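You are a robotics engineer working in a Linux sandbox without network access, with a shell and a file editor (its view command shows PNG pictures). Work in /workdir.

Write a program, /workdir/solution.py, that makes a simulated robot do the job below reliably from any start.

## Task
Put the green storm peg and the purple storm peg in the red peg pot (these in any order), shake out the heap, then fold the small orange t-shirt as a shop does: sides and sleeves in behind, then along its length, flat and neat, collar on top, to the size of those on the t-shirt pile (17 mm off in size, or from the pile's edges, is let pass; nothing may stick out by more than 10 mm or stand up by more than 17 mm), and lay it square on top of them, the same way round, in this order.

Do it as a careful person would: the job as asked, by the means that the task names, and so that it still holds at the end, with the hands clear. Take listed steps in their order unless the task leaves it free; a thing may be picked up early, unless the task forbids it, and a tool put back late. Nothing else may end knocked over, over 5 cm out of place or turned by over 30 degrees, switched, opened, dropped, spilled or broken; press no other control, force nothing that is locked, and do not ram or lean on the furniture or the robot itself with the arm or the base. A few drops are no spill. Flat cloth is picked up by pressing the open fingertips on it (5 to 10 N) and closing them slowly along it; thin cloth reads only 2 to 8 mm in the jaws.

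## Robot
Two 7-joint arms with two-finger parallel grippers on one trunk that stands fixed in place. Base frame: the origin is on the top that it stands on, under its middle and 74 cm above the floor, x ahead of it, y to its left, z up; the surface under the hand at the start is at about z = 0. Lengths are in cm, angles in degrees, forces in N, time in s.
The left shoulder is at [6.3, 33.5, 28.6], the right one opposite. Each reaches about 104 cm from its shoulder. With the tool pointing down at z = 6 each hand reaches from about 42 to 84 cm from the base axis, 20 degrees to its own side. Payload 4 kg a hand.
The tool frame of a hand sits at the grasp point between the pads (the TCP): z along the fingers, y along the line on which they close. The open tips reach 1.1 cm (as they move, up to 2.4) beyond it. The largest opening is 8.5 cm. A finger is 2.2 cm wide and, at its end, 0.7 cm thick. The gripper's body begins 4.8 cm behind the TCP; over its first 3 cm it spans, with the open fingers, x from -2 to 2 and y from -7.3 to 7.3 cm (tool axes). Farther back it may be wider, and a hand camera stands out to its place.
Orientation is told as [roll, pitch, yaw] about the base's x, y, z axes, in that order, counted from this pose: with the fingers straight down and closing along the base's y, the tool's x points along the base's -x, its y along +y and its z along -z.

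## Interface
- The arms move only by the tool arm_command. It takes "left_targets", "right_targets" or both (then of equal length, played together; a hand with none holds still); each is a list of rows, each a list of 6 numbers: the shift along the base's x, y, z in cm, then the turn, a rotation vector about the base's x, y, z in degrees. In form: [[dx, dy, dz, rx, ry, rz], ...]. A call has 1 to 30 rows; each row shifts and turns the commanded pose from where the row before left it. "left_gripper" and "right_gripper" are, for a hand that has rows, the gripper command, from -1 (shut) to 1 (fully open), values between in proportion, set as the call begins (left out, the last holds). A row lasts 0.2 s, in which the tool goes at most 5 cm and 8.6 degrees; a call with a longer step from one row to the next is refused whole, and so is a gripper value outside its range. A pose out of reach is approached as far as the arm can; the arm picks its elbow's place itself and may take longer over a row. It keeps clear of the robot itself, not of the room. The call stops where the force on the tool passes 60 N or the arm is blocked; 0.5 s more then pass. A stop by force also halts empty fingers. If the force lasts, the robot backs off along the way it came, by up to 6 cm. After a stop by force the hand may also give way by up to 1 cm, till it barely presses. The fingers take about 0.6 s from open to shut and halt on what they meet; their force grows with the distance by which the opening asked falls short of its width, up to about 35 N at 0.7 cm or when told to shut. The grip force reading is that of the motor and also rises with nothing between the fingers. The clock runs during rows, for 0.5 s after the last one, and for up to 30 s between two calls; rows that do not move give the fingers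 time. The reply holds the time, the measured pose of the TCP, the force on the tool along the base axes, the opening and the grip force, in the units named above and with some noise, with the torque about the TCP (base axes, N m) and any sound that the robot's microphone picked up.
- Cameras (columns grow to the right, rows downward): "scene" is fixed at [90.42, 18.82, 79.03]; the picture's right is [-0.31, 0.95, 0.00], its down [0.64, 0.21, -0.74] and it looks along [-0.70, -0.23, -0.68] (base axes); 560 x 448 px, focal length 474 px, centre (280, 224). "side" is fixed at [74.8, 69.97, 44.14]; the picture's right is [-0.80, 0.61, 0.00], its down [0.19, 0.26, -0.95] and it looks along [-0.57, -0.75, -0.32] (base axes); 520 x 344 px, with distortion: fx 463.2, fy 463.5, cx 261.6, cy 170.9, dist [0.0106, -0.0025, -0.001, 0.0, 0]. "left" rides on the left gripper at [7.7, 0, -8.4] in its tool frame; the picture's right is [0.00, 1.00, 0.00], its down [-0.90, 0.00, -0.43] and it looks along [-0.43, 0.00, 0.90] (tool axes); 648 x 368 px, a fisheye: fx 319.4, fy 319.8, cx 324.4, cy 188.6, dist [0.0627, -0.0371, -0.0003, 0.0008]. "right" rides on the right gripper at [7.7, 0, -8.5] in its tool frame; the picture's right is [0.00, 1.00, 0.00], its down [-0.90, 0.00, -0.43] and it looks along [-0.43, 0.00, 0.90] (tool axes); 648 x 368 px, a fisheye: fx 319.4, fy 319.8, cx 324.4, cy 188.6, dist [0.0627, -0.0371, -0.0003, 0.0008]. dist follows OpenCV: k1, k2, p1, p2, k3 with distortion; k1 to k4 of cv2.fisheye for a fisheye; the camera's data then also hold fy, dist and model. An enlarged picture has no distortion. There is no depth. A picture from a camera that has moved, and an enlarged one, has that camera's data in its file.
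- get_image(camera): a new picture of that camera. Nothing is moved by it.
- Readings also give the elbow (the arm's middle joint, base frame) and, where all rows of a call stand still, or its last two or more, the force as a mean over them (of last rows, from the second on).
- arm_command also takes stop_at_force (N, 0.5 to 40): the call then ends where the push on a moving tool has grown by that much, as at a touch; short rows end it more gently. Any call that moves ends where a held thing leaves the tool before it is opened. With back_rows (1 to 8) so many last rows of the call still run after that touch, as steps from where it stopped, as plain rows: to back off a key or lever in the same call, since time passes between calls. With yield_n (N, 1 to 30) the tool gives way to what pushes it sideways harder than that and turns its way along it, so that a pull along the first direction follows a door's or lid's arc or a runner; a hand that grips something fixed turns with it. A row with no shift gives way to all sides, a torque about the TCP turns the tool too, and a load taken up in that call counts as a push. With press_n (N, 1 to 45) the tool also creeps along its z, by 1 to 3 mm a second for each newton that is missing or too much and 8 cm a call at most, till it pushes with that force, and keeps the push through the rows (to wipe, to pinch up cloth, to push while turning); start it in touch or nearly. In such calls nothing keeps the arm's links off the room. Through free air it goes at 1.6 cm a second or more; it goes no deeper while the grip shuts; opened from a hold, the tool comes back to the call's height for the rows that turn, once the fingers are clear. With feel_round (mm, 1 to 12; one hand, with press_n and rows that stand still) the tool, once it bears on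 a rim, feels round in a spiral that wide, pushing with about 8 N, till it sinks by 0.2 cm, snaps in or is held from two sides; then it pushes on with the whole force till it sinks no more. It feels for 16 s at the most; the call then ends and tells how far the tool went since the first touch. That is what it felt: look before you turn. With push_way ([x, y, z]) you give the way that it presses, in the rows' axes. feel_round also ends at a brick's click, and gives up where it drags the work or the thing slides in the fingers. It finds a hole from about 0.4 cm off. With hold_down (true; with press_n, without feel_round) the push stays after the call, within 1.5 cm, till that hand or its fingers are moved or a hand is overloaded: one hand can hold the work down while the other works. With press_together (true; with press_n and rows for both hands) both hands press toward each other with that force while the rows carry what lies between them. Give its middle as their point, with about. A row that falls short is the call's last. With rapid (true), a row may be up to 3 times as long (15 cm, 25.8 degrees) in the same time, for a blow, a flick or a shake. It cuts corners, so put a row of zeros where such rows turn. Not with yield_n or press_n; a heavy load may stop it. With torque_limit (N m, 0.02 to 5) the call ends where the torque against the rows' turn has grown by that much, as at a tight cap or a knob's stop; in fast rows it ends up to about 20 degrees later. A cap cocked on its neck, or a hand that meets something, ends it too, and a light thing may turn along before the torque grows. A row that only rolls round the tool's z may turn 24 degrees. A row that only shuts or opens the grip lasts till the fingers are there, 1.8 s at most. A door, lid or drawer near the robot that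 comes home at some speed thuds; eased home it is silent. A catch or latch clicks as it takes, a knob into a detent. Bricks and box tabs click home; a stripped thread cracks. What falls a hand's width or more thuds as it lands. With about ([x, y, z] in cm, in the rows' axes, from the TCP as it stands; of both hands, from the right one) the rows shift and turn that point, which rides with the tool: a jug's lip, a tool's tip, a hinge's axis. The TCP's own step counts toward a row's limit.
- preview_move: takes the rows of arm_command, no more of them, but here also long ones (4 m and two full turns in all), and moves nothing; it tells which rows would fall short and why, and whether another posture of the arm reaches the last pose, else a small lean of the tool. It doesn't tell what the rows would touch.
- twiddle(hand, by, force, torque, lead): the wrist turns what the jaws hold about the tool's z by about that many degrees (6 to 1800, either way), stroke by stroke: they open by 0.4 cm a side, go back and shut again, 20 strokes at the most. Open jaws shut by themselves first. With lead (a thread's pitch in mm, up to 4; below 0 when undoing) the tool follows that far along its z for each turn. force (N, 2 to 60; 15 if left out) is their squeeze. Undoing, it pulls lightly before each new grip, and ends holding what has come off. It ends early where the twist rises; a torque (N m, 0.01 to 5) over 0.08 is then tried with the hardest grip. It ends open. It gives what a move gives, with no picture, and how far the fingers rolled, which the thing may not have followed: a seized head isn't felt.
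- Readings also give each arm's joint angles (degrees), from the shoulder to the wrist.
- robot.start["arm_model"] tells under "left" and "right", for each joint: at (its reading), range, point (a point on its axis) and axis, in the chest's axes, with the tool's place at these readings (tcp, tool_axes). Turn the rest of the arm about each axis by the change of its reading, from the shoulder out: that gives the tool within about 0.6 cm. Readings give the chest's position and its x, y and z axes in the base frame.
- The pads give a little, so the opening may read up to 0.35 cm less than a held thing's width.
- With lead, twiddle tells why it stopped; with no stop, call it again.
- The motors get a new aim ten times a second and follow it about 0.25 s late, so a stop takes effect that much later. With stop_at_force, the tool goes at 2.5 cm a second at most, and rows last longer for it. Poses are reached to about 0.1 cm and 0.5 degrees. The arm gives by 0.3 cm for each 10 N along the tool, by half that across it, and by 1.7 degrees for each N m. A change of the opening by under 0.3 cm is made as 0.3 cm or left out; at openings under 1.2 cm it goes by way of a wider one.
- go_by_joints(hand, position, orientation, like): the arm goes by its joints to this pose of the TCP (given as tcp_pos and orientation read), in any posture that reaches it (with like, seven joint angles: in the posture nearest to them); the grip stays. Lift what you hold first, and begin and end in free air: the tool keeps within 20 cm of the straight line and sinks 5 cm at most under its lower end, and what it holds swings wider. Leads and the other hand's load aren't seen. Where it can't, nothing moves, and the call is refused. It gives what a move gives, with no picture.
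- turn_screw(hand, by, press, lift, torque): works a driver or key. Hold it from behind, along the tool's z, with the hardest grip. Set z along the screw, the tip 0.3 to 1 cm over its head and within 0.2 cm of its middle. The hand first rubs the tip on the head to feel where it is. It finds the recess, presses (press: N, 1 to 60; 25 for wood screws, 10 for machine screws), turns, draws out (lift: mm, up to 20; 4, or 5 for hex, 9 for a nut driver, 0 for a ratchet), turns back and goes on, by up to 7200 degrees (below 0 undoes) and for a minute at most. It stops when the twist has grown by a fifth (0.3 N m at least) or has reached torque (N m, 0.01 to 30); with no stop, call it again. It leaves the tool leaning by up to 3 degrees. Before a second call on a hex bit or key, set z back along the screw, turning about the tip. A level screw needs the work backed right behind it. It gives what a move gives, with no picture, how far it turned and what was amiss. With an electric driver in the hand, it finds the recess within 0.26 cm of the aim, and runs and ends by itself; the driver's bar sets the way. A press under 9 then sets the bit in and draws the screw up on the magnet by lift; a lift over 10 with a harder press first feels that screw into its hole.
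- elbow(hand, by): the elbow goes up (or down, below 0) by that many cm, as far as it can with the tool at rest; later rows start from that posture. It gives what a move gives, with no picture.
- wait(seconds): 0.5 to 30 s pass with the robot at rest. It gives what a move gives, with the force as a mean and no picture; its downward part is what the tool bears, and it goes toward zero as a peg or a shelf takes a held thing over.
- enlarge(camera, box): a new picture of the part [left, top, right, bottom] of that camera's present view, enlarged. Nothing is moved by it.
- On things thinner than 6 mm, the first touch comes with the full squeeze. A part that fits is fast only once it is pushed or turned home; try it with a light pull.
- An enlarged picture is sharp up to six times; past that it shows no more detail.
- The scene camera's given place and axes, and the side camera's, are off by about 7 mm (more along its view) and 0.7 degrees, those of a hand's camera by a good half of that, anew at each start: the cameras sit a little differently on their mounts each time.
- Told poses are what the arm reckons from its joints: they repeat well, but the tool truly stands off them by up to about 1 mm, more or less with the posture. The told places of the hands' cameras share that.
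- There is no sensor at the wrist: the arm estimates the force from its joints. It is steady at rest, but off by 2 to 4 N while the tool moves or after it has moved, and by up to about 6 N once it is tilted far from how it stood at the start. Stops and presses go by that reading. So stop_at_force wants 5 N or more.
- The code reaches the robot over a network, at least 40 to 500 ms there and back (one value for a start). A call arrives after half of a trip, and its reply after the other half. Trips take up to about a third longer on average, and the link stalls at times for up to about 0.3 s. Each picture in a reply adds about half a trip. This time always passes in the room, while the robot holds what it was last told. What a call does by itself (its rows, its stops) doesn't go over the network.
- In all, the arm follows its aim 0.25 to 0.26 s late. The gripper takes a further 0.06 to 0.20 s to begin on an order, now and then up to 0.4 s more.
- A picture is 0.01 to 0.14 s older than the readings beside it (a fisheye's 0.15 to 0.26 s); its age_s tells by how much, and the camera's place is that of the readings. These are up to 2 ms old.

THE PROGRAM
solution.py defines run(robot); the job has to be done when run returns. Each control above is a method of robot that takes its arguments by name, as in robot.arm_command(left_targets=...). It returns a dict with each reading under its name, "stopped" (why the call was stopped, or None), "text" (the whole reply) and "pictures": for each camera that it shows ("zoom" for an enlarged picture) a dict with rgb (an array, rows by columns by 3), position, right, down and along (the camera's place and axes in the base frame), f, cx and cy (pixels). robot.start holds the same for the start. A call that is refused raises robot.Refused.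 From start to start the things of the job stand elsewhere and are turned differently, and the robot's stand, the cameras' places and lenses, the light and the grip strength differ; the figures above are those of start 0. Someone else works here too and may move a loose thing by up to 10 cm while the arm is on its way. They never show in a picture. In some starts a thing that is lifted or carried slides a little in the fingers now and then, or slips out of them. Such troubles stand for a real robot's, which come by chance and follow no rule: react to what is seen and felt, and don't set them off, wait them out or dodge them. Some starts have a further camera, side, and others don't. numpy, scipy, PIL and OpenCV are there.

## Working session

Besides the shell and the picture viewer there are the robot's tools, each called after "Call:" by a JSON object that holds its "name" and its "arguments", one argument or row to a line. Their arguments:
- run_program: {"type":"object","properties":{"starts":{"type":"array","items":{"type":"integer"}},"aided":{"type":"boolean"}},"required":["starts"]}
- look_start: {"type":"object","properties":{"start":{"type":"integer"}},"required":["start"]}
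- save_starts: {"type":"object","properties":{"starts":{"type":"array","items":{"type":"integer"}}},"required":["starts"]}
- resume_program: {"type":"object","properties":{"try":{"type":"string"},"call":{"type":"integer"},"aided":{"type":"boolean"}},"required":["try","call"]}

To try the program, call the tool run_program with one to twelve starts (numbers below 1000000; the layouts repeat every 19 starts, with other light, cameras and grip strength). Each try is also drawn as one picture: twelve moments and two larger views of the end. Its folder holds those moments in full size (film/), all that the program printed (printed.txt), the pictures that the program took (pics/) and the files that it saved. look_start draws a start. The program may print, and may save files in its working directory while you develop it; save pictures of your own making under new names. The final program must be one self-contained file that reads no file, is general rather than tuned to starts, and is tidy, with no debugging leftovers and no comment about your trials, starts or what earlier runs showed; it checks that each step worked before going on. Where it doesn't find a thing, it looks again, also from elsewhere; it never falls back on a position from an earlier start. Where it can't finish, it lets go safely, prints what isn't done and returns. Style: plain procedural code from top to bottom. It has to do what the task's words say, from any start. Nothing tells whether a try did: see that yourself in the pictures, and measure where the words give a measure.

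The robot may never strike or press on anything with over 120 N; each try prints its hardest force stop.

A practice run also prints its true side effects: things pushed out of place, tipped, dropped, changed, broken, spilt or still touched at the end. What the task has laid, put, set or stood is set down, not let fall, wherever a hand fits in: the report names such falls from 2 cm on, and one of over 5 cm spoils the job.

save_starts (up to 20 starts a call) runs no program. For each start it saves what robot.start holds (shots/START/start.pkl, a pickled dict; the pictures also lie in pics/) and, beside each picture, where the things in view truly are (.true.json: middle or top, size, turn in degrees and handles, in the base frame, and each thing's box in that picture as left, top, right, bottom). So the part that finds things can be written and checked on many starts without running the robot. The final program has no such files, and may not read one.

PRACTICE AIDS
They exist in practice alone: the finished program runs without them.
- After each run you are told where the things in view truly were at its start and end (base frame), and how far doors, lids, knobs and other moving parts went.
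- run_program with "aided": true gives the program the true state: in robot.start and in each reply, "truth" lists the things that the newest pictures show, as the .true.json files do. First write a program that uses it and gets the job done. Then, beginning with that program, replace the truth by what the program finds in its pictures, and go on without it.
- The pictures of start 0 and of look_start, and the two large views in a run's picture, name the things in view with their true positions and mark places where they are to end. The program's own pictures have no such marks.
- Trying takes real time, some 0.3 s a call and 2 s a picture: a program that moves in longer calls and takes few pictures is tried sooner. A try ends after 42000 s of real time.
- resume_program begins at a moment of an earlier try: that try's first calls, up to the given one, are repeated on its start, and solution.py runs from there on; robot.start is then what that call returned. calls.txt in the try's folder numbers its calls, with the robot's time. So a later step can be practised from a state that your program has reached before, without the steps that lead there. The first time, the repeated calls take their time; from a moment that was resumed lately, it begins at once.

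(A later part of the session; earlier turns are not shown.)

```bash
cd /workdir/dev && cat p3_pegs.py r_all.py var.py dbg.py rel.py res.py vw.py lg.py sm.py st.py f3.py
```

```text
# ---------------------------------------------------------------- looking round

def glance(robot, goals, width=OPEN):
    """Bring empty hands to rest at these poses, and unwind an arm whose joints have wandered."""
    goals = {h: within_reach(h, p) for h, p in goals.items()}
    move(robot, {h: [p, p, p] for h, p in goals.items()}, {h: width for h in goals}, step=8, twist=15, rapid=True)
    for hand, goal in goals.items():
        if not arrived({hand: goal}) or np.abs(readings[hand + "_joint angles"][:5:2]).max() > 100:
            swing_to(robot, hand, goal)


def survey(robot):
    swing_to(robot, "left", pose(40 + 35j, 38, 150))
    swing_to(robot, "right", pose(40 - 25j, 38, 210))
    views = []
    for left, right in ((pose(35 + 45j, 30, 110, 10j), pose(32 - 22j, 30, 260, -10j)),
                        (pose(45 + 35j, 33, 220, 10), pose(45 - 5j, 33, 130)),
                        (pose(40 + 12j, 30, 90, -5j), pose(42 - 30j, 36, 170, -12)),
                        (pose(32 + 22j, 48, 180, 14), pose(32 - 15j, 48, 180, 14))):
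        glance(robot, {"left": left, "right": right})
        views += [(h, picture(robot, h)) for h in HANDS]
    calibrate(views)
    table["edge"] = max(find_table_edge(remounted(cam, mounts[h])) for h, cam in views[-2:])


def take_stock(robot, needed, pegs=()):
    """Find things on the table with both hands' cameras; what both see in the same place is not on the floor."""
    things = {"pile": (find_pile, YELLOW, PILE_TOP), "pot": (find_pot, RED, POT_RIM)}
    things.update({name: (partial(find_peg, name), colour, 1.5) for name, colour in PEGS.items()})
    wanted = [*needed, *pegs]
    for name in wanted:
        table.pop(name, None)
    for shift in (0, 6 - 14j, 4 + 14j, -4 - 6j):
        glance(robot, {"left": pose(32 + 22j + shift, 48, 180, 14), "right": pose(32 - 15j + shift, 48, 180, 14)})
        cams = [picture(robot, h) for h in HANDS]
        for name in wanted:
            finder, colour, z = things[name]
            both = np.logical_and(*[grown(coloured(from_above(cam, z), colour), 1.5) for cam in cams]) & around(0, np.inf)
            if name in PEGS and "pile" in table:
                both &= ~around(table["pile"][0], 20)
            for cam in sorted(cams, key=lambda cam: -abs(GRID[both] - spot(cam["position"])).sum()):
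                found = finder(cam, grown(both, 3))
                if found is not None:
                    table[name] = found
        if all(name in table for name in wanted):
            return
    for name in needed:
        if name not in table:
            raise Setback(f"the {name} was not found")


def around(point, radius=16):
    return (abs(GRID - point) < radius) & (GRID.real < table["edge"] + 2)


def let_go(robot):
    """Set down what the hands hold, where they are, and lift them clear."""
    for hand in HANDS:
        if (holds_peg(hand) or 0.05 < readings[hand + "_grip_width"] < 0.8) and around(spot(pose_of(hand)), 1).any():
            move(robot, {hand: [raised(pose_of(hand), 0.8 - pose_of(hand)[2])]}, step=1, stop_at_force=8)
    grip(robot, HANDS, 2.5)
    move(robot, {h: [raised(pose_of(h), max(0, 16 - pose_of(h)[2]))] for h in HANDS}, step=3)


# ---------------------------------------------------------------- pegs

def holds_peg(hand):
    return 1.2 < readings[hand + "_grip_width"] < 2.3


def over_pot(hand, z):
    """The pose that reaches the pot's floor, raised to this height."""
    return raised(within_reach(hand, pose(table["pot"], 0, easy_yaw(hand, table["pot"]))), z)


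def peg_in_pot(robot, hand, name):
    pot = table["pot"]
    glance(robot, {hand: pose(pot - 3 * unit(pot - SHOULDER[hand]), 26, easy_yaw(hand, pot))})
    cam = picture(robot, hand)
    pot = find_pot(cam, around(pot)) or pot
    return area(coloured(from_above(cam, 3), PEGS[name]) & around(pot, POT_RADIUS - 0.5)) > 2


def way_to_room(cam, name, peg, along):
    """Which way the peg has to go for the jaws to fit round it; 0 if they do."""
    other = next(colour for key, colour in PEGS.items() if key != name)
    near = (GRID[coloured(from_above(cam, 1.5), other)] - peg) / along
    near = near[(abs(near.real) < 1.4) & (abs(near.imag) < 2.6)]
    if len(near) > 0.3 * PX ** 2:
        return -1j * along * np.sign(near.imag.mean())
    return unit(peg - table["pot"]) * (abs(peg + np.array([4.5j, -4.5j]) * along - table["pot"]).min() < POT_RADIUS)


def slide_peg(robot, hand, peg, way):
    yaw = yaws_for(hand, [peg], [1j * way])[0]
    move(robot, {hand: [pose(peg, 12, yaw), pose(peg, 2.6, yaw)]}, {hand: 0}, step=[4, 2])
    grip(robot, [hand], 0, 2, press_n=6)
    move(robot, {hand: [pose(peg + 2.5 * way, pose_of(hand)[2], yaw)]}, step=0.5, press_n=6)
    move(robot, {hand: [raised(pose_of(hand), 10)]}, step=3)


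def take_peg(robot, hand, name):
    peg, along, _ = table[name]
    yaw = yaws_for(hand, [peg], [1j * along])[0]
    for height in (20, 14, 14, 14, 14, 14):
        # The hand leans as it will have to in the pot, so that the peg comes down level.
        lean = spot(over_pot(hand, 0)[4:]) * turn(yaw - over_pot(hand, 0)[3])
        move(robot, {hand: [pose(peg, height, yaw, lean)] * 3}, {hand: 3.4})
        cam = picture(robot, hand)
        found = find_peg(name, cam, around(peg))
        if found is None:
            break
        before, (peg, along, _) = peg, found
        yaw += wrap(2 * (np.angle(along, deg=True) - yaw)) / 2
        if height > 14 or abs(peg - before) > 1.5:
            continue
        way = way_to_room(cam, name, peg, along)
        if way:
            slide_peg(robot, hand, peg, way)
            continue
        at_peg = pose(peg, 0.7 + 1.1 * np.sin(np.radians(abs(lean))), yaw, lean)
        move(robot, {hand: [raised(at_peg, 5)]})
        move(robot, {hand: [at_peg]}, step=1, stop_at_force=8)
        if pose_of(hand)[2] < 1.9:
            grip(robot, [hand], 1.0)
        if move(robot, {hand: [raised(at_peg, 9)] * 3}, step=3) and holds_peg(hand):
            return
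    raise Setback(f"the {name} peg is not in the jaws")


def put_peg(robot, hand):
    """From beside the pot, where it is in plain view, carry the peg over its rim and set it down."""
    beside = pose_of(hand)
    for _ in range(3):
        pot = find_pot(picture(robot, hand), around(table["pot"]))
        if pot is not None:
            table["pot"] = pot
            if not (holds_peg(hand) and move(robot, {hand: [over_pot(hand, 9), over_pot(hand, 7.5)]}, step=3)):
                raise Setback("a peg was lost on the way")
            move(robot, {hand: [over_pot(hand, 2.1)]}, step=0.5, stop_at_force=7)
            red = coloured(picture(robot, hand)["rgb"], RED)
            sides = [half.mean() for half in np.array_split(red, 2, axis=1)]
            if pose_of(hand)[2] < 4.3 and min(sides) > 0.04:
                grip(robot, [hand], 2.5)
                move(robot, {hand: [over_pot(hand, 10)]}, step=3)
                return
            move(robot, {hand: [over_pot(hand, 9), beside]}, step=3)
        beside = pose(table["pot"] + 15, beside[2] + 6, yaws_for(hand, [table["pot"] + 15], [1])[0])
        move(robot, {hand: [beside] * 3}, step=3)
    raise Setback("the pot was not found with the peg in hand")


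def pot_pegs(robot):
    """Returns the pegs that are still out of the pot."""
    left = list(PEGS)
    for _ in range(7):
        try:
            take_stock(robot, ("pile", "pot"), left)
            away = {name: abs(table[name][0] - table["pot"]) if name in table else 0 for name in left}
            name = max(left, key=away.get)
            hand = "right" if table["pot"].imag < 10 else "left"
            if away[name] > POT_RADIUS - 1:
                glance(robot, {OTHER[hand]: pose(36 + 36j * SIDE[OTHER[hand]], 40, 180)})
                take_peg(robot, hand, name)
                put_peg(robot, hand)
            if peg_in_pot(robot, hand, name):
                left.remove(name)
        except Setback as trouble:
            print(trouble)
            let_go(robot)
        if not left:
            break
    return left



BASE = dict(attempts=5, shoulders=0, slacks=(2.3j - 0.7, 1.6j), narrow=0.9, wipe=2.5, hem=7, inset=2.4, deep=3, bite=5, force=10, past=0, early=0, low=1.8, open=3, brush=2.5,
            way="G", cin=1.8, cdeep=1.3, cend=3, cbite=4, chigh=16.5, cwipe=2.5, rlean=10j, skew=15)
V = dict(BASE, **VARIANTS[START // 19 % len(VARIANTS)])


def finish(robot, y):
    (fold_collar if V["way"] == "G" else fold_hem)(robot, y)
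    take_stock(robot, ("pile",))
    bundle = find_bundle(look(robot, y), 1.5, -1 if V["way"] == "G" else 1)
    print("folded", bundle[0], np.angle(bundle[1], deg=True), *bundle[2:], "pile", table["pile"][0], np.angle(table["pile"][1], deg=True), *table["pile"][2:])
    close_ups(robot, "right", *bundle[:2], 2, 180)
    glance(robot, {"right": pose(36 - 12j, 30, 250), "left": pose(36 + 16j, 30, 230)})
    (lift_on_pile if V["way"] == "G" else lay_on_pile)(robot, *bundle)
    pile, collar = table["pile"][:2]
    move(robot, {h: [raised(pose_of(h), 8)] for h in HANDS})
    glance(robot, {"right": pose(44 - 0j, 35, 230)})
    close_ups(robot, "left", pile, collar, 8, 290)
    yaw = np.angle(-collar, deg=True) + 270
    for place in (-6.5 - 6j, -6.5 + 6j, 3 + 6j, 3 - 6j, -2):
        p = pose(pile + collar * place, PILE_TOP + 2, yaw)
        move(robot, {"left": [raised(p, 7), raised(p, 7), p]}, {"left": 5}, step=[4.4, 4.4, 2])
        grip(robot, ["left"], 5, 3, press_n=10)
        move(robot, {"left": [raised(p, 7)]}, step=2) or move(robot, {"left": [raised(p, 7)]}, step=2)
    close_ups(robot, "left", pile, collar, 8, 290)


def run(robot):
    robot = Logged(robot)
    note(robot.start)
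    print(V)
    try:
        if readings["time_s"] > 5:
            st = [l for l in open(f"/workdir/runs/{RESUMED}_start{START}/log.txt") if l.startswith("STATE")][0]
            i = st.index("} {'left'")
            table.update(eval(st[6:i + 1])); mounts.update({h: np.array(m) for h, m in eval(st[i + 2:]).items()})
            print(st.strip())
            return finish(robot, 0)
        survey(robot)
        print("left out", pot_pegs(robot))
        find_room(robot)
        print("STATE", repr(table), repr({h: m.round(3).tolist() for h, m in mounts.items()}))
        finish(robot, fold_sides(robot, *spread(robot)))
    except Setback as trouble:
        print("SETBACK", trouble)
        put_back(robot)
RESUMED = "011"
VARIANTS = [dict(peek=1, deep=5.5, bite=5, open=5, brush=0, past=-1, early=1, low=1.5)]
import time, os, builtins, traceback
T0 = time.time()
START = int(os.getcwd().split("start")[-1].split("_")[0]) if "start" in os.getcwd() else 0
def print(*a):
    with open('log.txt', 'a') as f: builtins.print(*[np.round(x, 1) if isinstance(x, (float, complex, np.ndarray)) else x for x in a], file=f)
def truth(name):
    for t in readings.get("truth", []):
        if name in t["name"]: return t
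class Logged:
    def __init__(s, r): s.r, s.start, s.Refused, s.n = r, r.start, r.Refused, 0
    def __getattr__(s, name):
        def call(**k):
            import inspect
            r = getattr(s.r, name)(**k); s.n += 1
            who = "/".join(f"{f.function}" for f in inspect.stack(0)[1:5][::-1] if f.function not in ("run", "<module>", "<listcomp>", "main"))
            if name in ("get_image", "enlarge"):
                if "truth" in r: readings["truth"] = r["truth"]
                t = truth("orange")
                p = truth("red peg pot"); q = truth("yellow")
                print(s.n, who, k["camera"], *([] if not p else ["pot", p["centre"][:2], p.get("tilt")]), *([] if not q else ["pile", q["centre"], q.get("yaw")]), *([] if not t else ["own", t["own_corners"], "neck", t["neck"], "open", t["lies_open"], "top", t["top_z"], {a: b for a, b in t.items() if a not in ("own_corners", "neck", "lies_open", "top_z", "name", "box", "centre", "corners")} or ""]))
                return r
            note(r)
            odd = [l[:150] for l in r["text"].split("\n") if any(w in l for w in ("reach", "sound", "short", "meet"))]
            hs = [h for h in HANDS if h + "_targets" in k or k.get("hand") == h]
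            print(s.n, who, "t", r["time_s"], "real", round(time.time() - T0), r["stopped"] or "", odd or "", *[
                f'{h[0].upper()}{np.round(pose_of(h), 1).tolist()} w{r[h + "_grip_width"]} F{np.round(r[h + "_wrist_force"]).astype(int).tolist()} q{np.round(r[h + "_joint angles"]).astype(int).tolist()}'.replace(", ", ",").replace(".0,", ",") for h in hs])
            return r
        return call
def snap(robot, point, size=70, z=2):
    if "scene" not in robot.start["pictures"]:
        robot.start["pictures"]["scene"] = robot.get_image(camera="scene")["pictures"]["scene"]
    cam = robot.start["pictures"]["scene"]
    d = np.array([point.real, point.imag, z]) - cam["position"]
    u, v = cam["cx"] + cam["f"] * (d @ cam["right"]) / (d @ cam["along"]), cam["cy"] + cam["f"] * (d @ cam["down"]) / (d @ cam["along"])
    r = size / 2 * cam["f"] / (d @ cam["along"])
    H, W = cam["rgb"].shape[:2]
    with suppress(robot.Refused):
        robot.enlarge(camera="scene", box=[int(max(0, u - r)), int(max(0, v - r * .7)), int(min(W, u + r)), int(min(H, v + r * .7))])
_release, _look = release, look
def release(robot, hands, *a):
    snap(robot, 35 + 1j * np.mean([pose_of(h)[1] for h in hands]), 60)
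    _release(robot, hands, *a)
def look(robot, y):
    cam = _look(robot, y)
    snap(robot, 35 + 1j * y, 60)
    return cam
def peek(robot):
    if V.get("peek"):
        for h in HANDS: robot.get_image(camera=h)
from vw import *
def state(d):
    st=[l for l in open(f'/workdir/runs/{d}/log.txt') if l.startswith('STATE')][0]
    i=st.index("} {'left'"); return eval(st[6:i+1]),{h:np.array(m) for h,m in eval(st[i+2:]).items()}
FINE=10
PATCH=(np.arange(-170,170)[:,None]+1j*np.arange(-150,150))/FINE
def relief(cams,middle,heading,base):
    """The height of what lies round a place, as the level at which two pictures agree best."""
    points=middle+heading*PATCH
    grains=[]
    for cam in cams:
        grey=np.log(cam["rgb"].astype(np.float32).sum(-1)+20)
        scale=cam["f"]/(cam["position"][2]-base)
        grain=cv2.GaussianBlur(grey,(0,0),0.06*scale)-cv2.GaussianBlur(grey,(0,0),0.3*scale)
        grains.append(grain/np.sqrt(cv2.GaussianBlur(grain**2,(0,0),0.4*scale)+1e-6))
    levels=base+np.arange(-0.5,7.5,0.1)
    fits=[]
    for z in levels:
        a,b=[cv2.remap(g,*project(cam,points,z),cv2.INTER_LINEAR) for g,cam in zip(grains,cams)]
        fits.append(cv2.GaussianBlur(a*b,(0,0),0.5*FINE))
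    fits=ndimage.gaussian_filter1d(np.array(fits),1,axis=0)
    return levels[fits.argmax(0)],fits.max(0)
def show(cams,middle,heading,base,colour=ORANGE):
    z,q=relief(cams,middle,heading,base)
    P=middle+heading*PATCH
    m=np.logical_and(*[ndimage.binary_fill_holes(coloured(cv2.remap(c['rgb'],*project(c,P,base+1.8),cv2.INTER_LINEAR),colour)) for c in cams])
    core=ndimage.binary_erosion(m,iterations=6)&(q>0.3)
    zz=cv2.medianBlur(np.float32(z),5)-base
    v=np.mean([cv2.remap(c['rgb'],*project(c,P,base+1.8),cv2.INTER_LINEAR) for c in cams[:1]],0).astype(np.uint8)[...,::-1]
    h=cv2.applyColorMap(np.uint8(np.clip(zz/5,0,1)*255),cv2.COLORMAP_TURBO); h[~m]=60; h[m&(q<=0.3)]=0
    own=PATCH[m]
    return np.ascontiguousarray(v[::-1,::-1]),np.ascontiguousarray(h[::-1,::-1]),np.percentile(zz[core],[10,50,90,99.5]),np.median(q[m]),(own.real.min(),own.real.max(),own.imag.min(),own.imag.max())
if __name__=='__main__':
    ims=[];lab=[]
    for d in ('011_start133','011_start280','011_start303','011_start174'):
        T,M=state(d); txt=open(f'/workdir/runs/{d}/log.txt').read()
        b,bh,p,ph=re.search(r'folded \((\S+)\) (\S+) .*pile \((\S+)\) (\S+)',txt).groups()
        P=[(n,l,remounted(load(f),M[l.split()[2]])) for n,l,f in pics(d) if 'close_ups' in l]
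        for k,(mid,head,base,col) in zip((0,2,4,6),((b,bh,0,ORANGE),(p,ph,4.2,YELLOW),(p,ph,6.3,ORANGE),(p,ph,6.3,ORANGE))):
            v,h,pc,q,ext=show([P[k][2],P[k+1][2]],complex(mid),turn(float(head)),base,col)
            print(d,P[k][0],re.findall(r'top [\d.]+',P[k][1]),pc.round(1),round(q,2),ext)
            ims+=[v,h]; lab+=[f'{d[9:]}:{P[k][0]}','']
    mont(ims,'/workdir/v/a.png',8,0.75,lab)
"""res.py cols glob... : close-ups of a run as pictures and height maps, with numbers"""
from rel import *
ims=[];lab=[]
for spec in sys.argv[2:]:
  spec,*which=spec.split(':')
  for d in sorted(os.path.basename(p) for p in glob.glob('/workdir/runs/'+spec)):
    txt=open(f'/workdir/runs/{d}/log.txt').read()
    m=re.findall(r'folded \((\S+)\) (\S+) .*pile \((\S+)\) (\S+)',txt)
    if not m: continue
    T,M=state(d); b,bh,p,ph=m[-1]
    P=[(n,l,remounted(load(f),M[l.split()[2]])) for n,l,f in pics(d) if 'close_ups' in l]
    for k in range(0,len(P)-1,2):
        if which and str(k//2) not in which[0]: continue
        mid,head,base=(b,bh,0) if ' right' in P[k][1][:60] else (p,ph,6.3)
        v,h,pc,q,ext=show([P[k][2],P[k+1][2]],complex(mid),turn(float(head)),base)
        top=float((re.findall(r'top ([\d.]+)',P[k][1])+[0])[0])-base
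        print(d[:3],d[9:],P[k][0],'top %.1f'%top,'z',pc.round(1),'x %.1f %.1f y %.1f %.1f'%ext,'size %.1f %.1f'%(ext[1]-ext[0],ext[3]-ext[2]))
        cv2.rectangle(v,(150-93,170-112),(150+93,170+112),(255,255,255),1)
        ims+=[v,h]; lab+=[f'{d[:3]}_{d[9:]}:{P[k][0]}','top %.1f med %.1f'%(top,pc[1])]
mont(ims,'/workdir/v/b.png',int(sys.argv[1]),1 if len(ims)<=12 else 0.72,lab)
"""vw.py run_start pattern [cols scale] : montage of a run's pictures whose log line matches; hand pictures are redrawn from above"""
import sys,re,glob,json,os
from _b import *
from mont import mont
from t7 import load
def pics(d):
    d='/workdir/runs/'+d
    fs=sorted(f for f in glob.glob(d+'/pics/*.png') if not os.path.basename(f).startswith('000'))
    ls=[l for l in open(d+'/log.txt') if re.match(r'\d+ \S*\s(left|right|scene|side)\b',l)]
    fs=fs[len(fs)-len(ls):]
    return [(int(l.split()[0]),l,f) for l,f in zip(ls,fs)]
def above(f,z=0.3,y=(-28,44),x=(6,64)):
    v=from_above(load(f),z)
    v=v[int((x[0]+4)*PX):int((x[1]+4)*PX),int((y[0]+62)*PX):int((y[1]+62)*PX)]
    return np.ascontiguousarray(v[::-1,::-1,::-1])
if __name__=='__main__':
    cols,scale=int(sys.argv[1]),float(sys.argv[2]); ims=[];labels=[]
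    for spec in sys.argv[3:]:
        d,pat,*rng=spec.split(':'); lo,hi=map(int,rng[0].split('-')) if rng else (0,9999)
        for d in sorted(os.path.basename(p) for p in glob.glob('/workdir/runs/'+d)):
          for n,l,f in pics(d):
            if lo<=n<=hi and re.search(pat,l):
                if 'zoom' in f or 'scene' in f:
                    im=cv2.imread(f); im=cv2.resize(im,(int(im.shape[1]*290/im.shape[0]*scale),int(290*scale)),interpolation=cv2.INTER_AREA)
                elif 'peek' in l: im=cv2.resize(cv2.imread(f)[60:,100:548],None,fx=scale,fy=scale)
                else: im=cv2.resize(above(f),None,fx=scale,fy=scale)
                ims.append(im); labels.append(f'{d[9:]}:{n}')
    mont(ims,'/workdir/v/a.png',cols,1,labels)
import sys,re
d,lo,hi=sys.argv[1],int(sys.argv[2]),int(sys.argv[3]); n=0
for l in open(f'/workdir/runs/{d}/log.txt'):
    m=re.match(r'(\d+) ',l)
    if m: n=int(m[1])
    if lo<=n<=hi and '/snap ' not in l and 'glance' not in l:
        l=re.sub(r' real \d+| t [\d.]+','',l.rstrip()); l=re.sub(r'stopped in.*?(got|one)\b','STOP',l); l=re.sub(r'^(\d+) (\w+/)*(\w+/\w+)',r'\1 \3',l)
        if len(sys.argv)<5: l=re.sub(r' q\[[^]]*\]','',l)
        print(re.sub(' +',' ',l).replace(', ',',')[:240])
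"""summary of a run's log: notes, setbacks, stops"""
import sys,re,glob
for d in sys.argv[1:]:
  for f in sorted(glob.glob(f'/workdir/runs/{d}*/log.txt')):
    print('####',f.split('/')[-2]); last=''; on=False
    for l in open(f):
        l=l.rstrip()
        if l.startswith('left out'): on=True
        if re.match(r'\d+ ',l):
            last=l.split()[0]
            if on and ('reach' in l or ('stopped' in l and 'shake_out/move' not in l)): print('  !',re.sub(r' F\[[^]]*\]| real \d+','',l)[:330])
        elif not l.startswith(("{'edge","  ")): print(last,l[:200])
import cv2,numpy as np
a,b=cv2.imread('/workdir/v/a.png'),cv2.imread('/workdir/v/b.png'); w=max(a.shape[1],b.shape[1])
cv2.imwrite('/workdir/v/a.png',np.vstack([np.pad(x,((0,0),(0,w-x.shape[1]),(0,0))) for x in (a,b)]))
from fake import *
sys.path.insert(0,'/workdir'); import solution as S
from solution import *
import re
if os.path.exists('log.txt'): os.remove('log.txt')
S.snap=lambda *a:0
seen={}
for f in glob.glob('/workdir/runs/01*/log.txt'):
    m=re.search(r'folded \((\S+)\) .*pile \((\S+)\) (\S+)',open(f).read())
    if m: seen[int(re.search(r'start(\d+)',f)[1])%19]=m.groups()
for k,(b,p,h) in sorted(seen.items()):
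    r=Fake(6,lambda c:load('../runs/004_start6/pics/'+('006_right' if c=='right' else '007_left')+'.png'))
    r.enlarge=lambda camera,box:{'pictures':{'zoom':r.get_image(camera)['pictures'][camera]}}
    R=Logged(r); S.note(r.start); S.table.update(edge=55,mid=5,pile=(complex(p),turn(float(h)),22.5,18.7))
    S.print('#####',k,p,h)
    S.swing_to(R,"left", pose(40 + 35j, 38, 150)); S.swing_to(R,"right", pose(40 - 25j, 38, 210))
    S.fold_collar=S.fold_hem=S.take_stock=lambda *a:0; S.find_bundle=lambda *a:(22+0j,-1+0j,22.5,18.8)
    S.finish(R,0)
```

```bash
cd /workdir/dev && ls old old/r010 && grep -n "def lay_on_pile" -A32 old/r010/p4_cloth.py; ls ../runs; ls ../start0/pics
```

```text
old:
base.py
dbg.py
fake.py
p4_009.py
r010
r_all_009.py
vis.py

old/r010:
dbg.py
p1_arms.py
p2_see.py
p3_pegs.py
p4_cloth.py
r_all.py
297:def lay_on_pile(robot, middle, heading, length, width):
298-    pile, collar = table["pile"][:2]
299-    across = {h: 1j * SIDE[h] * (width / 2 - 2.8) for h in HANDS} if V["hands"] == 2 else {"left": 0j}
300-    yaw = 270 if V["hands"] == 2 else 90
301-    pinch(robot, {h: pose(middle + heading * (a + V["deep"] - length / 2), 1.0, yaw + np.angle(heading, deg=True)) for h, a in across.items()}, V["bite"], V["force"])
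302-
303-    def held(point, z, way, lean=0):
304-        return {h: pose(point + way * a, z, yaw + np.angle(way, deg=True), -lean * way) for h, a in across.items()}
305-
306-    end = pile - collar * (length / 2 - V["deep"] - V["bite"] / 2 + 0.5)
307-    carry_both(robot, [held(middle - 5 * heading, 13, heading), held(middle + 4 * heading, 24, heading), held(middle + 4 * heading, PILE_TOP + 26, heading)], step=3)
308-    snap(robot, middle + 4 * heading, 45, 22)
309-    carry_both(robot, [held(end + 20 * collar, PILE_TOP + 26, -collar), held(end + 20 * collar, PILE_TOP + 21, -collar)], step=3)
310-    snap(robot, pile, 50, 18)
311-    carry_both(robot, [held(end + 12 * collar, PILE_TOP + 15, -collar, V["lean"] / 2)], step=2)
312-    snap(robot, pile, 50, 14)
313-    carry_both(robot, [held(end + 3 * collar, PILE_TOP + 5, -collar, V["lean"]), held(end, PILE_TOP + 1.5, -collar, V["lean"])], step=2)
314-    release(robot, across, V["bite"], 0j, -2.0 * collar)
002_start0
003_start0
003_start13
003_start2
003_start5
004_start0
004_start1
004_start10
004_start11
004_start15
004_start18
004_start2
004_start3
004_start5
004_start6
004_start7
004_start9
005_start0
005_start1
005_start2
005_start3
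005_start7
005_start9
006_start0
006_start10
006_start13
006_start15
006_start4
006_start6
007_start0
007_start10
007_start13
007_start15
007_start4
007_start6
008_start0
008_start10
008_start13
008_start15
008_start4
008_start6
009_start104
009_start34
009_start38
009_start6
009_start70
009_start94
010_start103
010_start112
010_start115
010_start123
010_start21
010_start30
010_start41
010_start50
010_start62
010_start71
010_start83
010_start92
011_start133
011_start153
011_start174
011_start195
011_start216
011_start237
011_start260
011_start280
011_start303
012_start237
013_start237
014_start237
015_start237
000_left.json
000_left.png
000_right.json
000_right.png
000_scene.json
000_scene.png
000_side.json
000_side.png
```

View /workdir/start0/pics/000_scene.png

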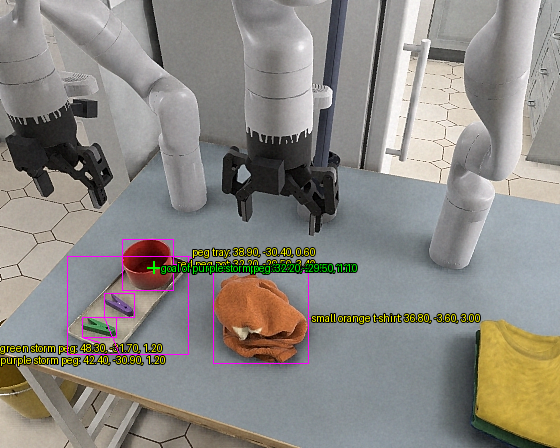

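```bash
cd /workdir/dev && ls ../runs/010_start62 ../runs/010_start62/film; cat ../runs/010_start62/printed.txt | tail -5; grep -h "^{'" ../runs/010_*/log.txt | cut -c1-300; python3 lg.py 010_start62 130 200
```

```text
../runs/010_start62:
calls.txt
film
film.png
log.txt
pics
printed.txt
solution.py

../runs/010_start62/film:
00_0s.png
01_25s.png
02_48s.png
03_74s.png
04_97s.png
05_122s.png
06_158s.png
07_200s.png
08_251s.png
09_317s.png
10_394s.png
11_475s.png
{'attempts': 3, 'rounds': 4, 'low': 14, 'slacks': (2.5, 0), 'wipe': 2, 'hem': 3, 'hands': 2, 'deep': 1.5, 'bite': 6, 'force': 10, 'lean': 20}
{'attempts': 3, 'rounds': 4, 'low': 14, 'slacks': (2.5, 0), 'wipe': 2, 'hem': 3, 'hands': 2, 'deep': 1.5, 'bite': 6, 'force': 10, 'lean': 20}
{'attempts': 3, 'rounds': 2, 'low': 14, 'slacks': (2.5, 0), 'wipe': 0, 'hem': 3, 'hands': 1, 'deep': 1.5, 'bite': 5, 'force': 7, 'lean': 30}
{'attempts': 3, 'rounds': 2, 'low': 14, 'slacks': (2.5, 0), 'wipe': 0, 'hem': 3, 'hands': 1, 'deep': 1.5, 'bite': 5, 'force': 7, 'lean': 30}
{'attempts': 3, 'rounds': 3, 'low': 14, 'slacks': (2.5, 0), 'wipe': 3, 'hem': 3, 'hands': 2, 'deep': 1.5, 'bite': 5, 'force': 7, 'lean': 0}
{'attempts': 3, 'rounds': 3, 'low': 14, 'slacks': (2.5, 0), 'wipe': 3, 'hem': 3, 'hands': 2, 'deep': 1.5, 'bite': 5, 'force': 7, 'lean': 0}
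{'attempts': 3, 'rounds': 4, 'low': 14, 'slacks': (2.5, 0.7), 'wipe': 3, 'hem': 3, 'hands': 1, 'deep': 2, 'bite': 7, 'force': 12, 'lean': 0}
{'attempts': 3, 'rounds': 4, 'low': 14, 'slacks': (2.5, 0.7), 'wipe': 3, 'hem': 3, 'hands': 1, 'deep': 2, 'bite': 7, 'force': 12, 'lean': 0}
{'attempts': 3, 'rounds': 2, 'low': 14, 'slacks': (2.5, -0.7), 'wipe': 0, 'hem': 3, 'hands': 2, 'deep': 2, 'bite': 7, 'force': 12, 'lean': 0}
{'attempts': 3, 'rounds': 2, 'low': 14, 'slacks': (2.5, -0.7), 'wipe': 0, 'hem': 3, 'hands': 2, 'deep': 2, 'bite': 7, 'force': 12, 'lean': 0}
{'attempts': 3, 'rounds': 3, 'low': 14, 'slacks': (2.5, 0), 'wipe': 2, 'hem': 3, 'hands': 1, 'deep': 1.5, 'bite': 6, 'force': 10, 'lean': 45}
{'attempts': 3, 'rounds': 3, 'low': 14, 'slacks': (2.5, 0), 'wipe': 2, 'hem': 3, 'hands': 1, 'deep': 1.5, 'bite': 6, 'force': 10, 'lean': 45}
130 carry/move L[41.3,-10.8,58.1,180.5,0.1,-40.1] w0.29 F[-1,3,1]
131 carry/move L[41.3,39.3,22,179.8,-0.2,-35.4] w0.29 F[0,2,1] R[33.4,-4.9,36.1,179.9,14.1,0.2] w8.51 F[1,1,1]
132 shake_out/picture right own [[44.5,33.8,5.8],[38.6,42.3,20.8],[34.0,21.9,0.1],[50.0,2.8,1.1]] neck [44.3,9.2,0.2] open 0.4 top 23.1
133 come_down/move R[49.3,4.2,0.7,217.7,0,0.0] w3.95 F[0,-1,0]
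134 come_down/grip R[49.4,4.2,0.1,217.8,0.1,0.3] w4.01 F[0,0,7]
135 pinch/grip R[49.4,4.4,0.3,217.8,0.3,0.2] w0.25 F[0,2,6]
136 carry/move L[41.3,22.4,24,180,0,-25.2] w0.29 F[-1,2,1] R[41.3,-5,33.5,179.9,-0.5,24.9] w0.25 F[-1,1,-2]
137 carry/move L[33.9,49.3,36,180,0.1,0.2] w8.47 F[-1,-1,0] R[41.3,25.4,58,179.9,4.2,46.8] w0.25 F[-1,0,-2]
138 carry/move R[41.3,25.2,58,180.4,4,46.9] w0.25 F[-1,1,-2]
139 carry/move L[33.4,19.2,36,180,13.9,0.3] w8.47 F[-1,2,0] R[41.3,-24.8,21.9,180,0.2,35.4] w0.25 F[0,1,0]
140 shake_out/picture left own [[42.3,-1.8,1.1],[46.5,16.8,0.7],[35.7,8.7,0.7],[41.1,-25.2,22.4]] neck [38.0,-15.1,0.8] open 0.4 top 23.1
141 come_down/move L[46.5,15.1,0.7,168.7,-0,-0.2] w4.01 F[-1,0,0]
142 come_down/grip L[46.6,15,0.1,168.6,-0,-0.5] w4.05 F[0,2,8]
143 pinch/grip L[46.6,14.9,0.3,168.6,0.2,-0.2] w0.29 F[1,-2,7]
144 carry/move L[41.2,19.6,33.6,180,-0.2,-24.9] w0.29 F[0,1,0] R[41.3,-7.7,24,179.8,0.3,24.8] w0.25 F[0,0,-1]
145 carry/move L[41.2,-10.9,58,179.8,-0.2,-40.1] w0.25 F[-1,2,0] R[34,-34.8,36,179.8,-0.2,0.0] w8.51 F[1,1,-1]
146 carry/move L[41.4,-10.7,58,180.3,0.2,-40.0] w0.25 F[0,3,0]
147 carry/move L[41.3,39.1,22,179.7,-0.2,-35.1] w0.25 F[-2,3,1] R[33.4,-4.8,36,180.1,13.7,-0.1] w8.51 F[0,1,1]
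148 shake_out/picture right own [[41.0,31.5,0.2],[41.3,39.6,22.7],[36.9,24.3,0.1],[47.2,-1.5,0.7]] neck [41.2,11.9,0.8] open 0.4 top 23.6
149 come_down/move R[46.8,-0.1,0.8,207.9,0.3,0.1] w3.95 F[1,-1,0]
150 come_down/grip R[46.8,-0.1,0.1,207.9,0.2,0.3] w4.01 F[-2,-1,7]
151 pinch/grip R[46.9,0,0.3,207.9,0.3,0.3] w0.32 F[0,2,6]
152 carry/move L[49.3,25.8,34.9,180.3,0,-25.3] w0.25 F[-1,2,1] R[49.2,-11.5,34.5,180.5,-0.3,24.6] w0.29 F[1,0,-2]
153 shake_out/move STOP L[49.2,34.4,35.1,179.7,-0,-25.0] w0.29 F[-1,-3,2] R[49.1,-19.7,34.8,180.2,-0.2,25.5] w0.29 F[0,4,-2]
span 46.7 41.0
155 carry/move L[24.9,30.7,2.1,179.9,-10.9,1.6] w0.29 F[1,1,-1] R[24.9,-16.2,2.1,179.7,0.2,-0.5] w0.29 F[0,1,0]
157 release/move L[24.9,30.7,14.1,179.9,-10.6,1.7] w3.48 F[0,0,-1] R[24.8,-16.2,14.1,179.7,0.2,-0.3] w3.48 F[0,0,-1]
161 look/picture left own [[43.5,11.0,1.7],[24.5,32.8,1.2],[52.1,20.0,0.5],[24.4,-16.7,2.7]] neck [43.3,-5.0,0.2] open 0.6 top 3.8
neck (43.4-5.2j) -41.1 6.0
left tip 59 k 44 (51.5+13.9j) 173.1 [ 83.1 115. ]
right tip 53 k 43 (27.4-17.4j) 143.3 [233.3 245. ]
163 come_down/move L[50.2,14,0.6,82.7,0,0.1] w3.95 F[0,0,-1] R[26.6,-16.3,1.8,233.4,1.8,-0.7] w4.08 F[-5,5,31]
164 come_down/grip L[50.3,14.1,0.2,82.7,0,0.2] w4.01 F[-2,2,7] R[26.4,-16.5,2,233.5,0.7,-0.2] w4.05 F[1,2,10]
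165 pinch/grip L[50.2,13.9,0.3,82.6,0,0.1] w0.25 F[-3,0,6] R[26.3,-16.6,1.9,233.4,0.3,0.2] w0.0 F[1,0,6]
missed right
166 come_down/move R[26.3,-16.8,0.6,232.9,-0.3,-0.0] w5.64 F[-1,1,4]
167 come_down/grip R[26.4,-16.8,0.5,232.9,-0.1,-0.1] w5.64 F[-1,0,6]
168 pinch/grip R[26.3,-16.6,1.2,233,-0.3,0.4] w0.36 F[0,2,7]
169 carry/move L[34,25.5,43.6,115.2,0,-20.1] w0.25 F[0,0,-2] R[34,-10.5,43.8,245.1,0.1,19.8] w0.36 F[-2,1,-2]
170 carry/move L[24,25.3,42,115,-0,-19.8] w0.25 F[0,1,2] R[24,-10.4,42,245.1,-0.1,19.8] w0.36 F[1,1,0]
171 carry/move L[56.9,25.3,1.5,114.8,0.1,0.0] w0.25 F[-2,1,1] R[56.9,-10.5,1.5,244.8,0.2,0.1] w0.36 F[-1,0,-2]
173 release/move L[56.8,25.3,13.5,114.8,0.1,0.0] w3.55 F[0,0,0] R[56.8,-10.5,13.5,244.8,0.2,0.2] w3.55 F[0,1,-1]
175 look/picture left own [[25.2,-7.4,0.7],[21.8,23.7,0.8],[56.8,31.2,0.6],[57.4,-11.4,0.8]] neck [55.6,7.5,0.4] open 0.8 top 4.7
177 come_down/move L[25.1,20.7,0.9,179.9,-4.5,2.9] w1.99 F[-1,0,0] R[28.2,-4.1,0.7,179.9,-0.2,-0.3] w1.99 F[1,0,0]
178 come_down/grip L[25,20.6,0.4,179.9,-4.4,2.8] w1.99 F[-1,1,6] R[28.2,-4,0.4,180,-0.1,-0.3] w1.99 F[0,-1,8]
179 drag/move L[17.9,20,0.6,180,-10.8,10.1] w1.99 F[2,0,4] R[18,-5.5,0.3,179.8,0.2,-0.1] w1.99 F[2,1,7]
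180 drag/move L[17.8,20.1,12.4,180.1,-11,10.2] w1.99 F[-1,0,-2] R[17.9,-5.6,12.1,179.9,-0.1,-0.3] w1.99 F[0,0,-1]
182 look/picture left own [[15.0,-8.5,0.2],[14.7,23.3,0.7],[49.4,29.8,0.7],[49.1,-14.0,1.2]] neck [55.5,5.1,0.4] open 0.9 top 3.6
fit (57.8+6.7j) -1.2 area 1336.9 miss [0.5 1.2 3.8 4.8]
neck (55.9+15.4j) 10.2 14.8
left tip 36 k 31 (49.9+29.4j) -158.1 [111.9 115. ]
right tip 66 k 44 (49.7-3.5j) 164.8 [254.8 245. ]
184 come_down/move L[48.7,28.9,0.7,112,-0.2,-0.2] w4.05 F[0,1,0] R[48.5,-3.1,0.7,254.6,-0.3,0.1] w3.95 F[-1,1,1]
185 come_down/grip L[48.8,28.9,0.1,112,-0.3,-0.2] w4.08 F[-2,1,7] R[48.5,-3.1,0.4,254.7,-0.3,0.2] w4.01 F[0,-1,6]
186 pinch/grip L[48.7,28.8,0.3,111.9,-0,-0.2] w0.32 F[-2,-1,7] R[48.5,-2.9,0.6,254.8,-0.1,0.2] w0.36 F[-3,0,7]
187 carry/move L[34.1,20,43.7,115.1,-0,-19.8] w0.29 F[-1,2,0] R[34,-11,43.6,245.1,-0.1,19.6] w0.36 F[0,1,-2]
188 carry/move L[24,19.8,41.9,115,-0.1,-20.2] w0.29 F[2,1,1] R[24,-10.8,42,244.8,0.1,20.2] w0.36 F[0,0,-2]
189 carry/move L[56.8,19.9,1.6,114.8,-0.1,-0.2] w0.29 F[-1,1,0] R[56.8,-10.9,1.6,245.1,-0.2,-0.0] w0.36 F[0,-1,0]
191 release/move L[56.7,19.9,13.6,114.9,-0,-0.1] w3.48 F[0,0,-1] R[56.8,-10.9,13.5,245.1,-0.2,0.1] w3.55 F[0,0,0]
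193 look/picture left own [[24.1,-16.8,0.9],[23.2,14.9,0.7],[57.4,21.5,0.5],[53.8,-16.7,0.1]] neck [57.4,-2.6,0.5] open 0.8 top 4.4
195 come_down/move L[26.4,11.7,0.6,180.3,-0.3,0.1] w1.96 F[-2,1,0] R[27.2,-14.1,0.7,180.2,-0.3,-0.2] w1.96 F[1,0,-1]
196 come_down/grip L[26.4,11.7,0.3,180.1,-0.1,-0.0] w1.99 F[-1,1,7] R[27.2,-14.1,0.3,180.2,-0.1,-0.2] w1.96 F[-1,0,8]
197 drag/move L[17.9,19.9,0.7,180.1,-10,10.8] w1.99 F[1,-1,2] R[17.9,-5.6,0.3,180.2,0.2,-0.2] w1.99 F[2,-1,7]
198 drag/move L[17.8,19.9,12.6,180.1,-10,10.8] w1.96 F[1,1,-1] R[17.8,-5.6,12.1,180.2,0,-0.1] w1.96 F[0,-1,-1]
200 look/picture left own [[14.3,-8.6,0.2],[15.3,23.2,0.8],[49.8,28.3,0.7],[45.5,-15.6,0.4]] neck [56.4,3.5,0.6] open 1.0 top 2.7
```

```bash
cd /workdir/dev && python3 res.py 6 '012_*' '013_*' '015_*'
```

```text
013 237 21 top 4.6 z [1.5 2.4 3.5 4. ] x -10.8 11.7 y -14.1 12.2 size 22.5 26.3
013 237 40 top 4.0 z [1.5 2.3 3.2 4.1] x -10.8 11.3 y -9.9 9.6 size 22.1 19.5
013 237 60 top 3.4 z [1.3 2.1 2.8 3.4] x -10.8 11.3 y -10.0 9.7 size 22.1 19.7
015 237 24 top 4.3 z [1.3 2.2 3.5 4.1] x -10.8 10.8 y -10.3 10.3 size 21.6 20.6
015 237 45 top 6.5 z [0.7 2.8 5.  6.4] x -12.2 8.8 y -11.0 11.3 size 21.0 22.3
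015 237 65 top 5.4 z [0.3 2.3 3.9 5.2] x -12.4 9.2 y -10.8 11.2 size 21.6 22.0
```

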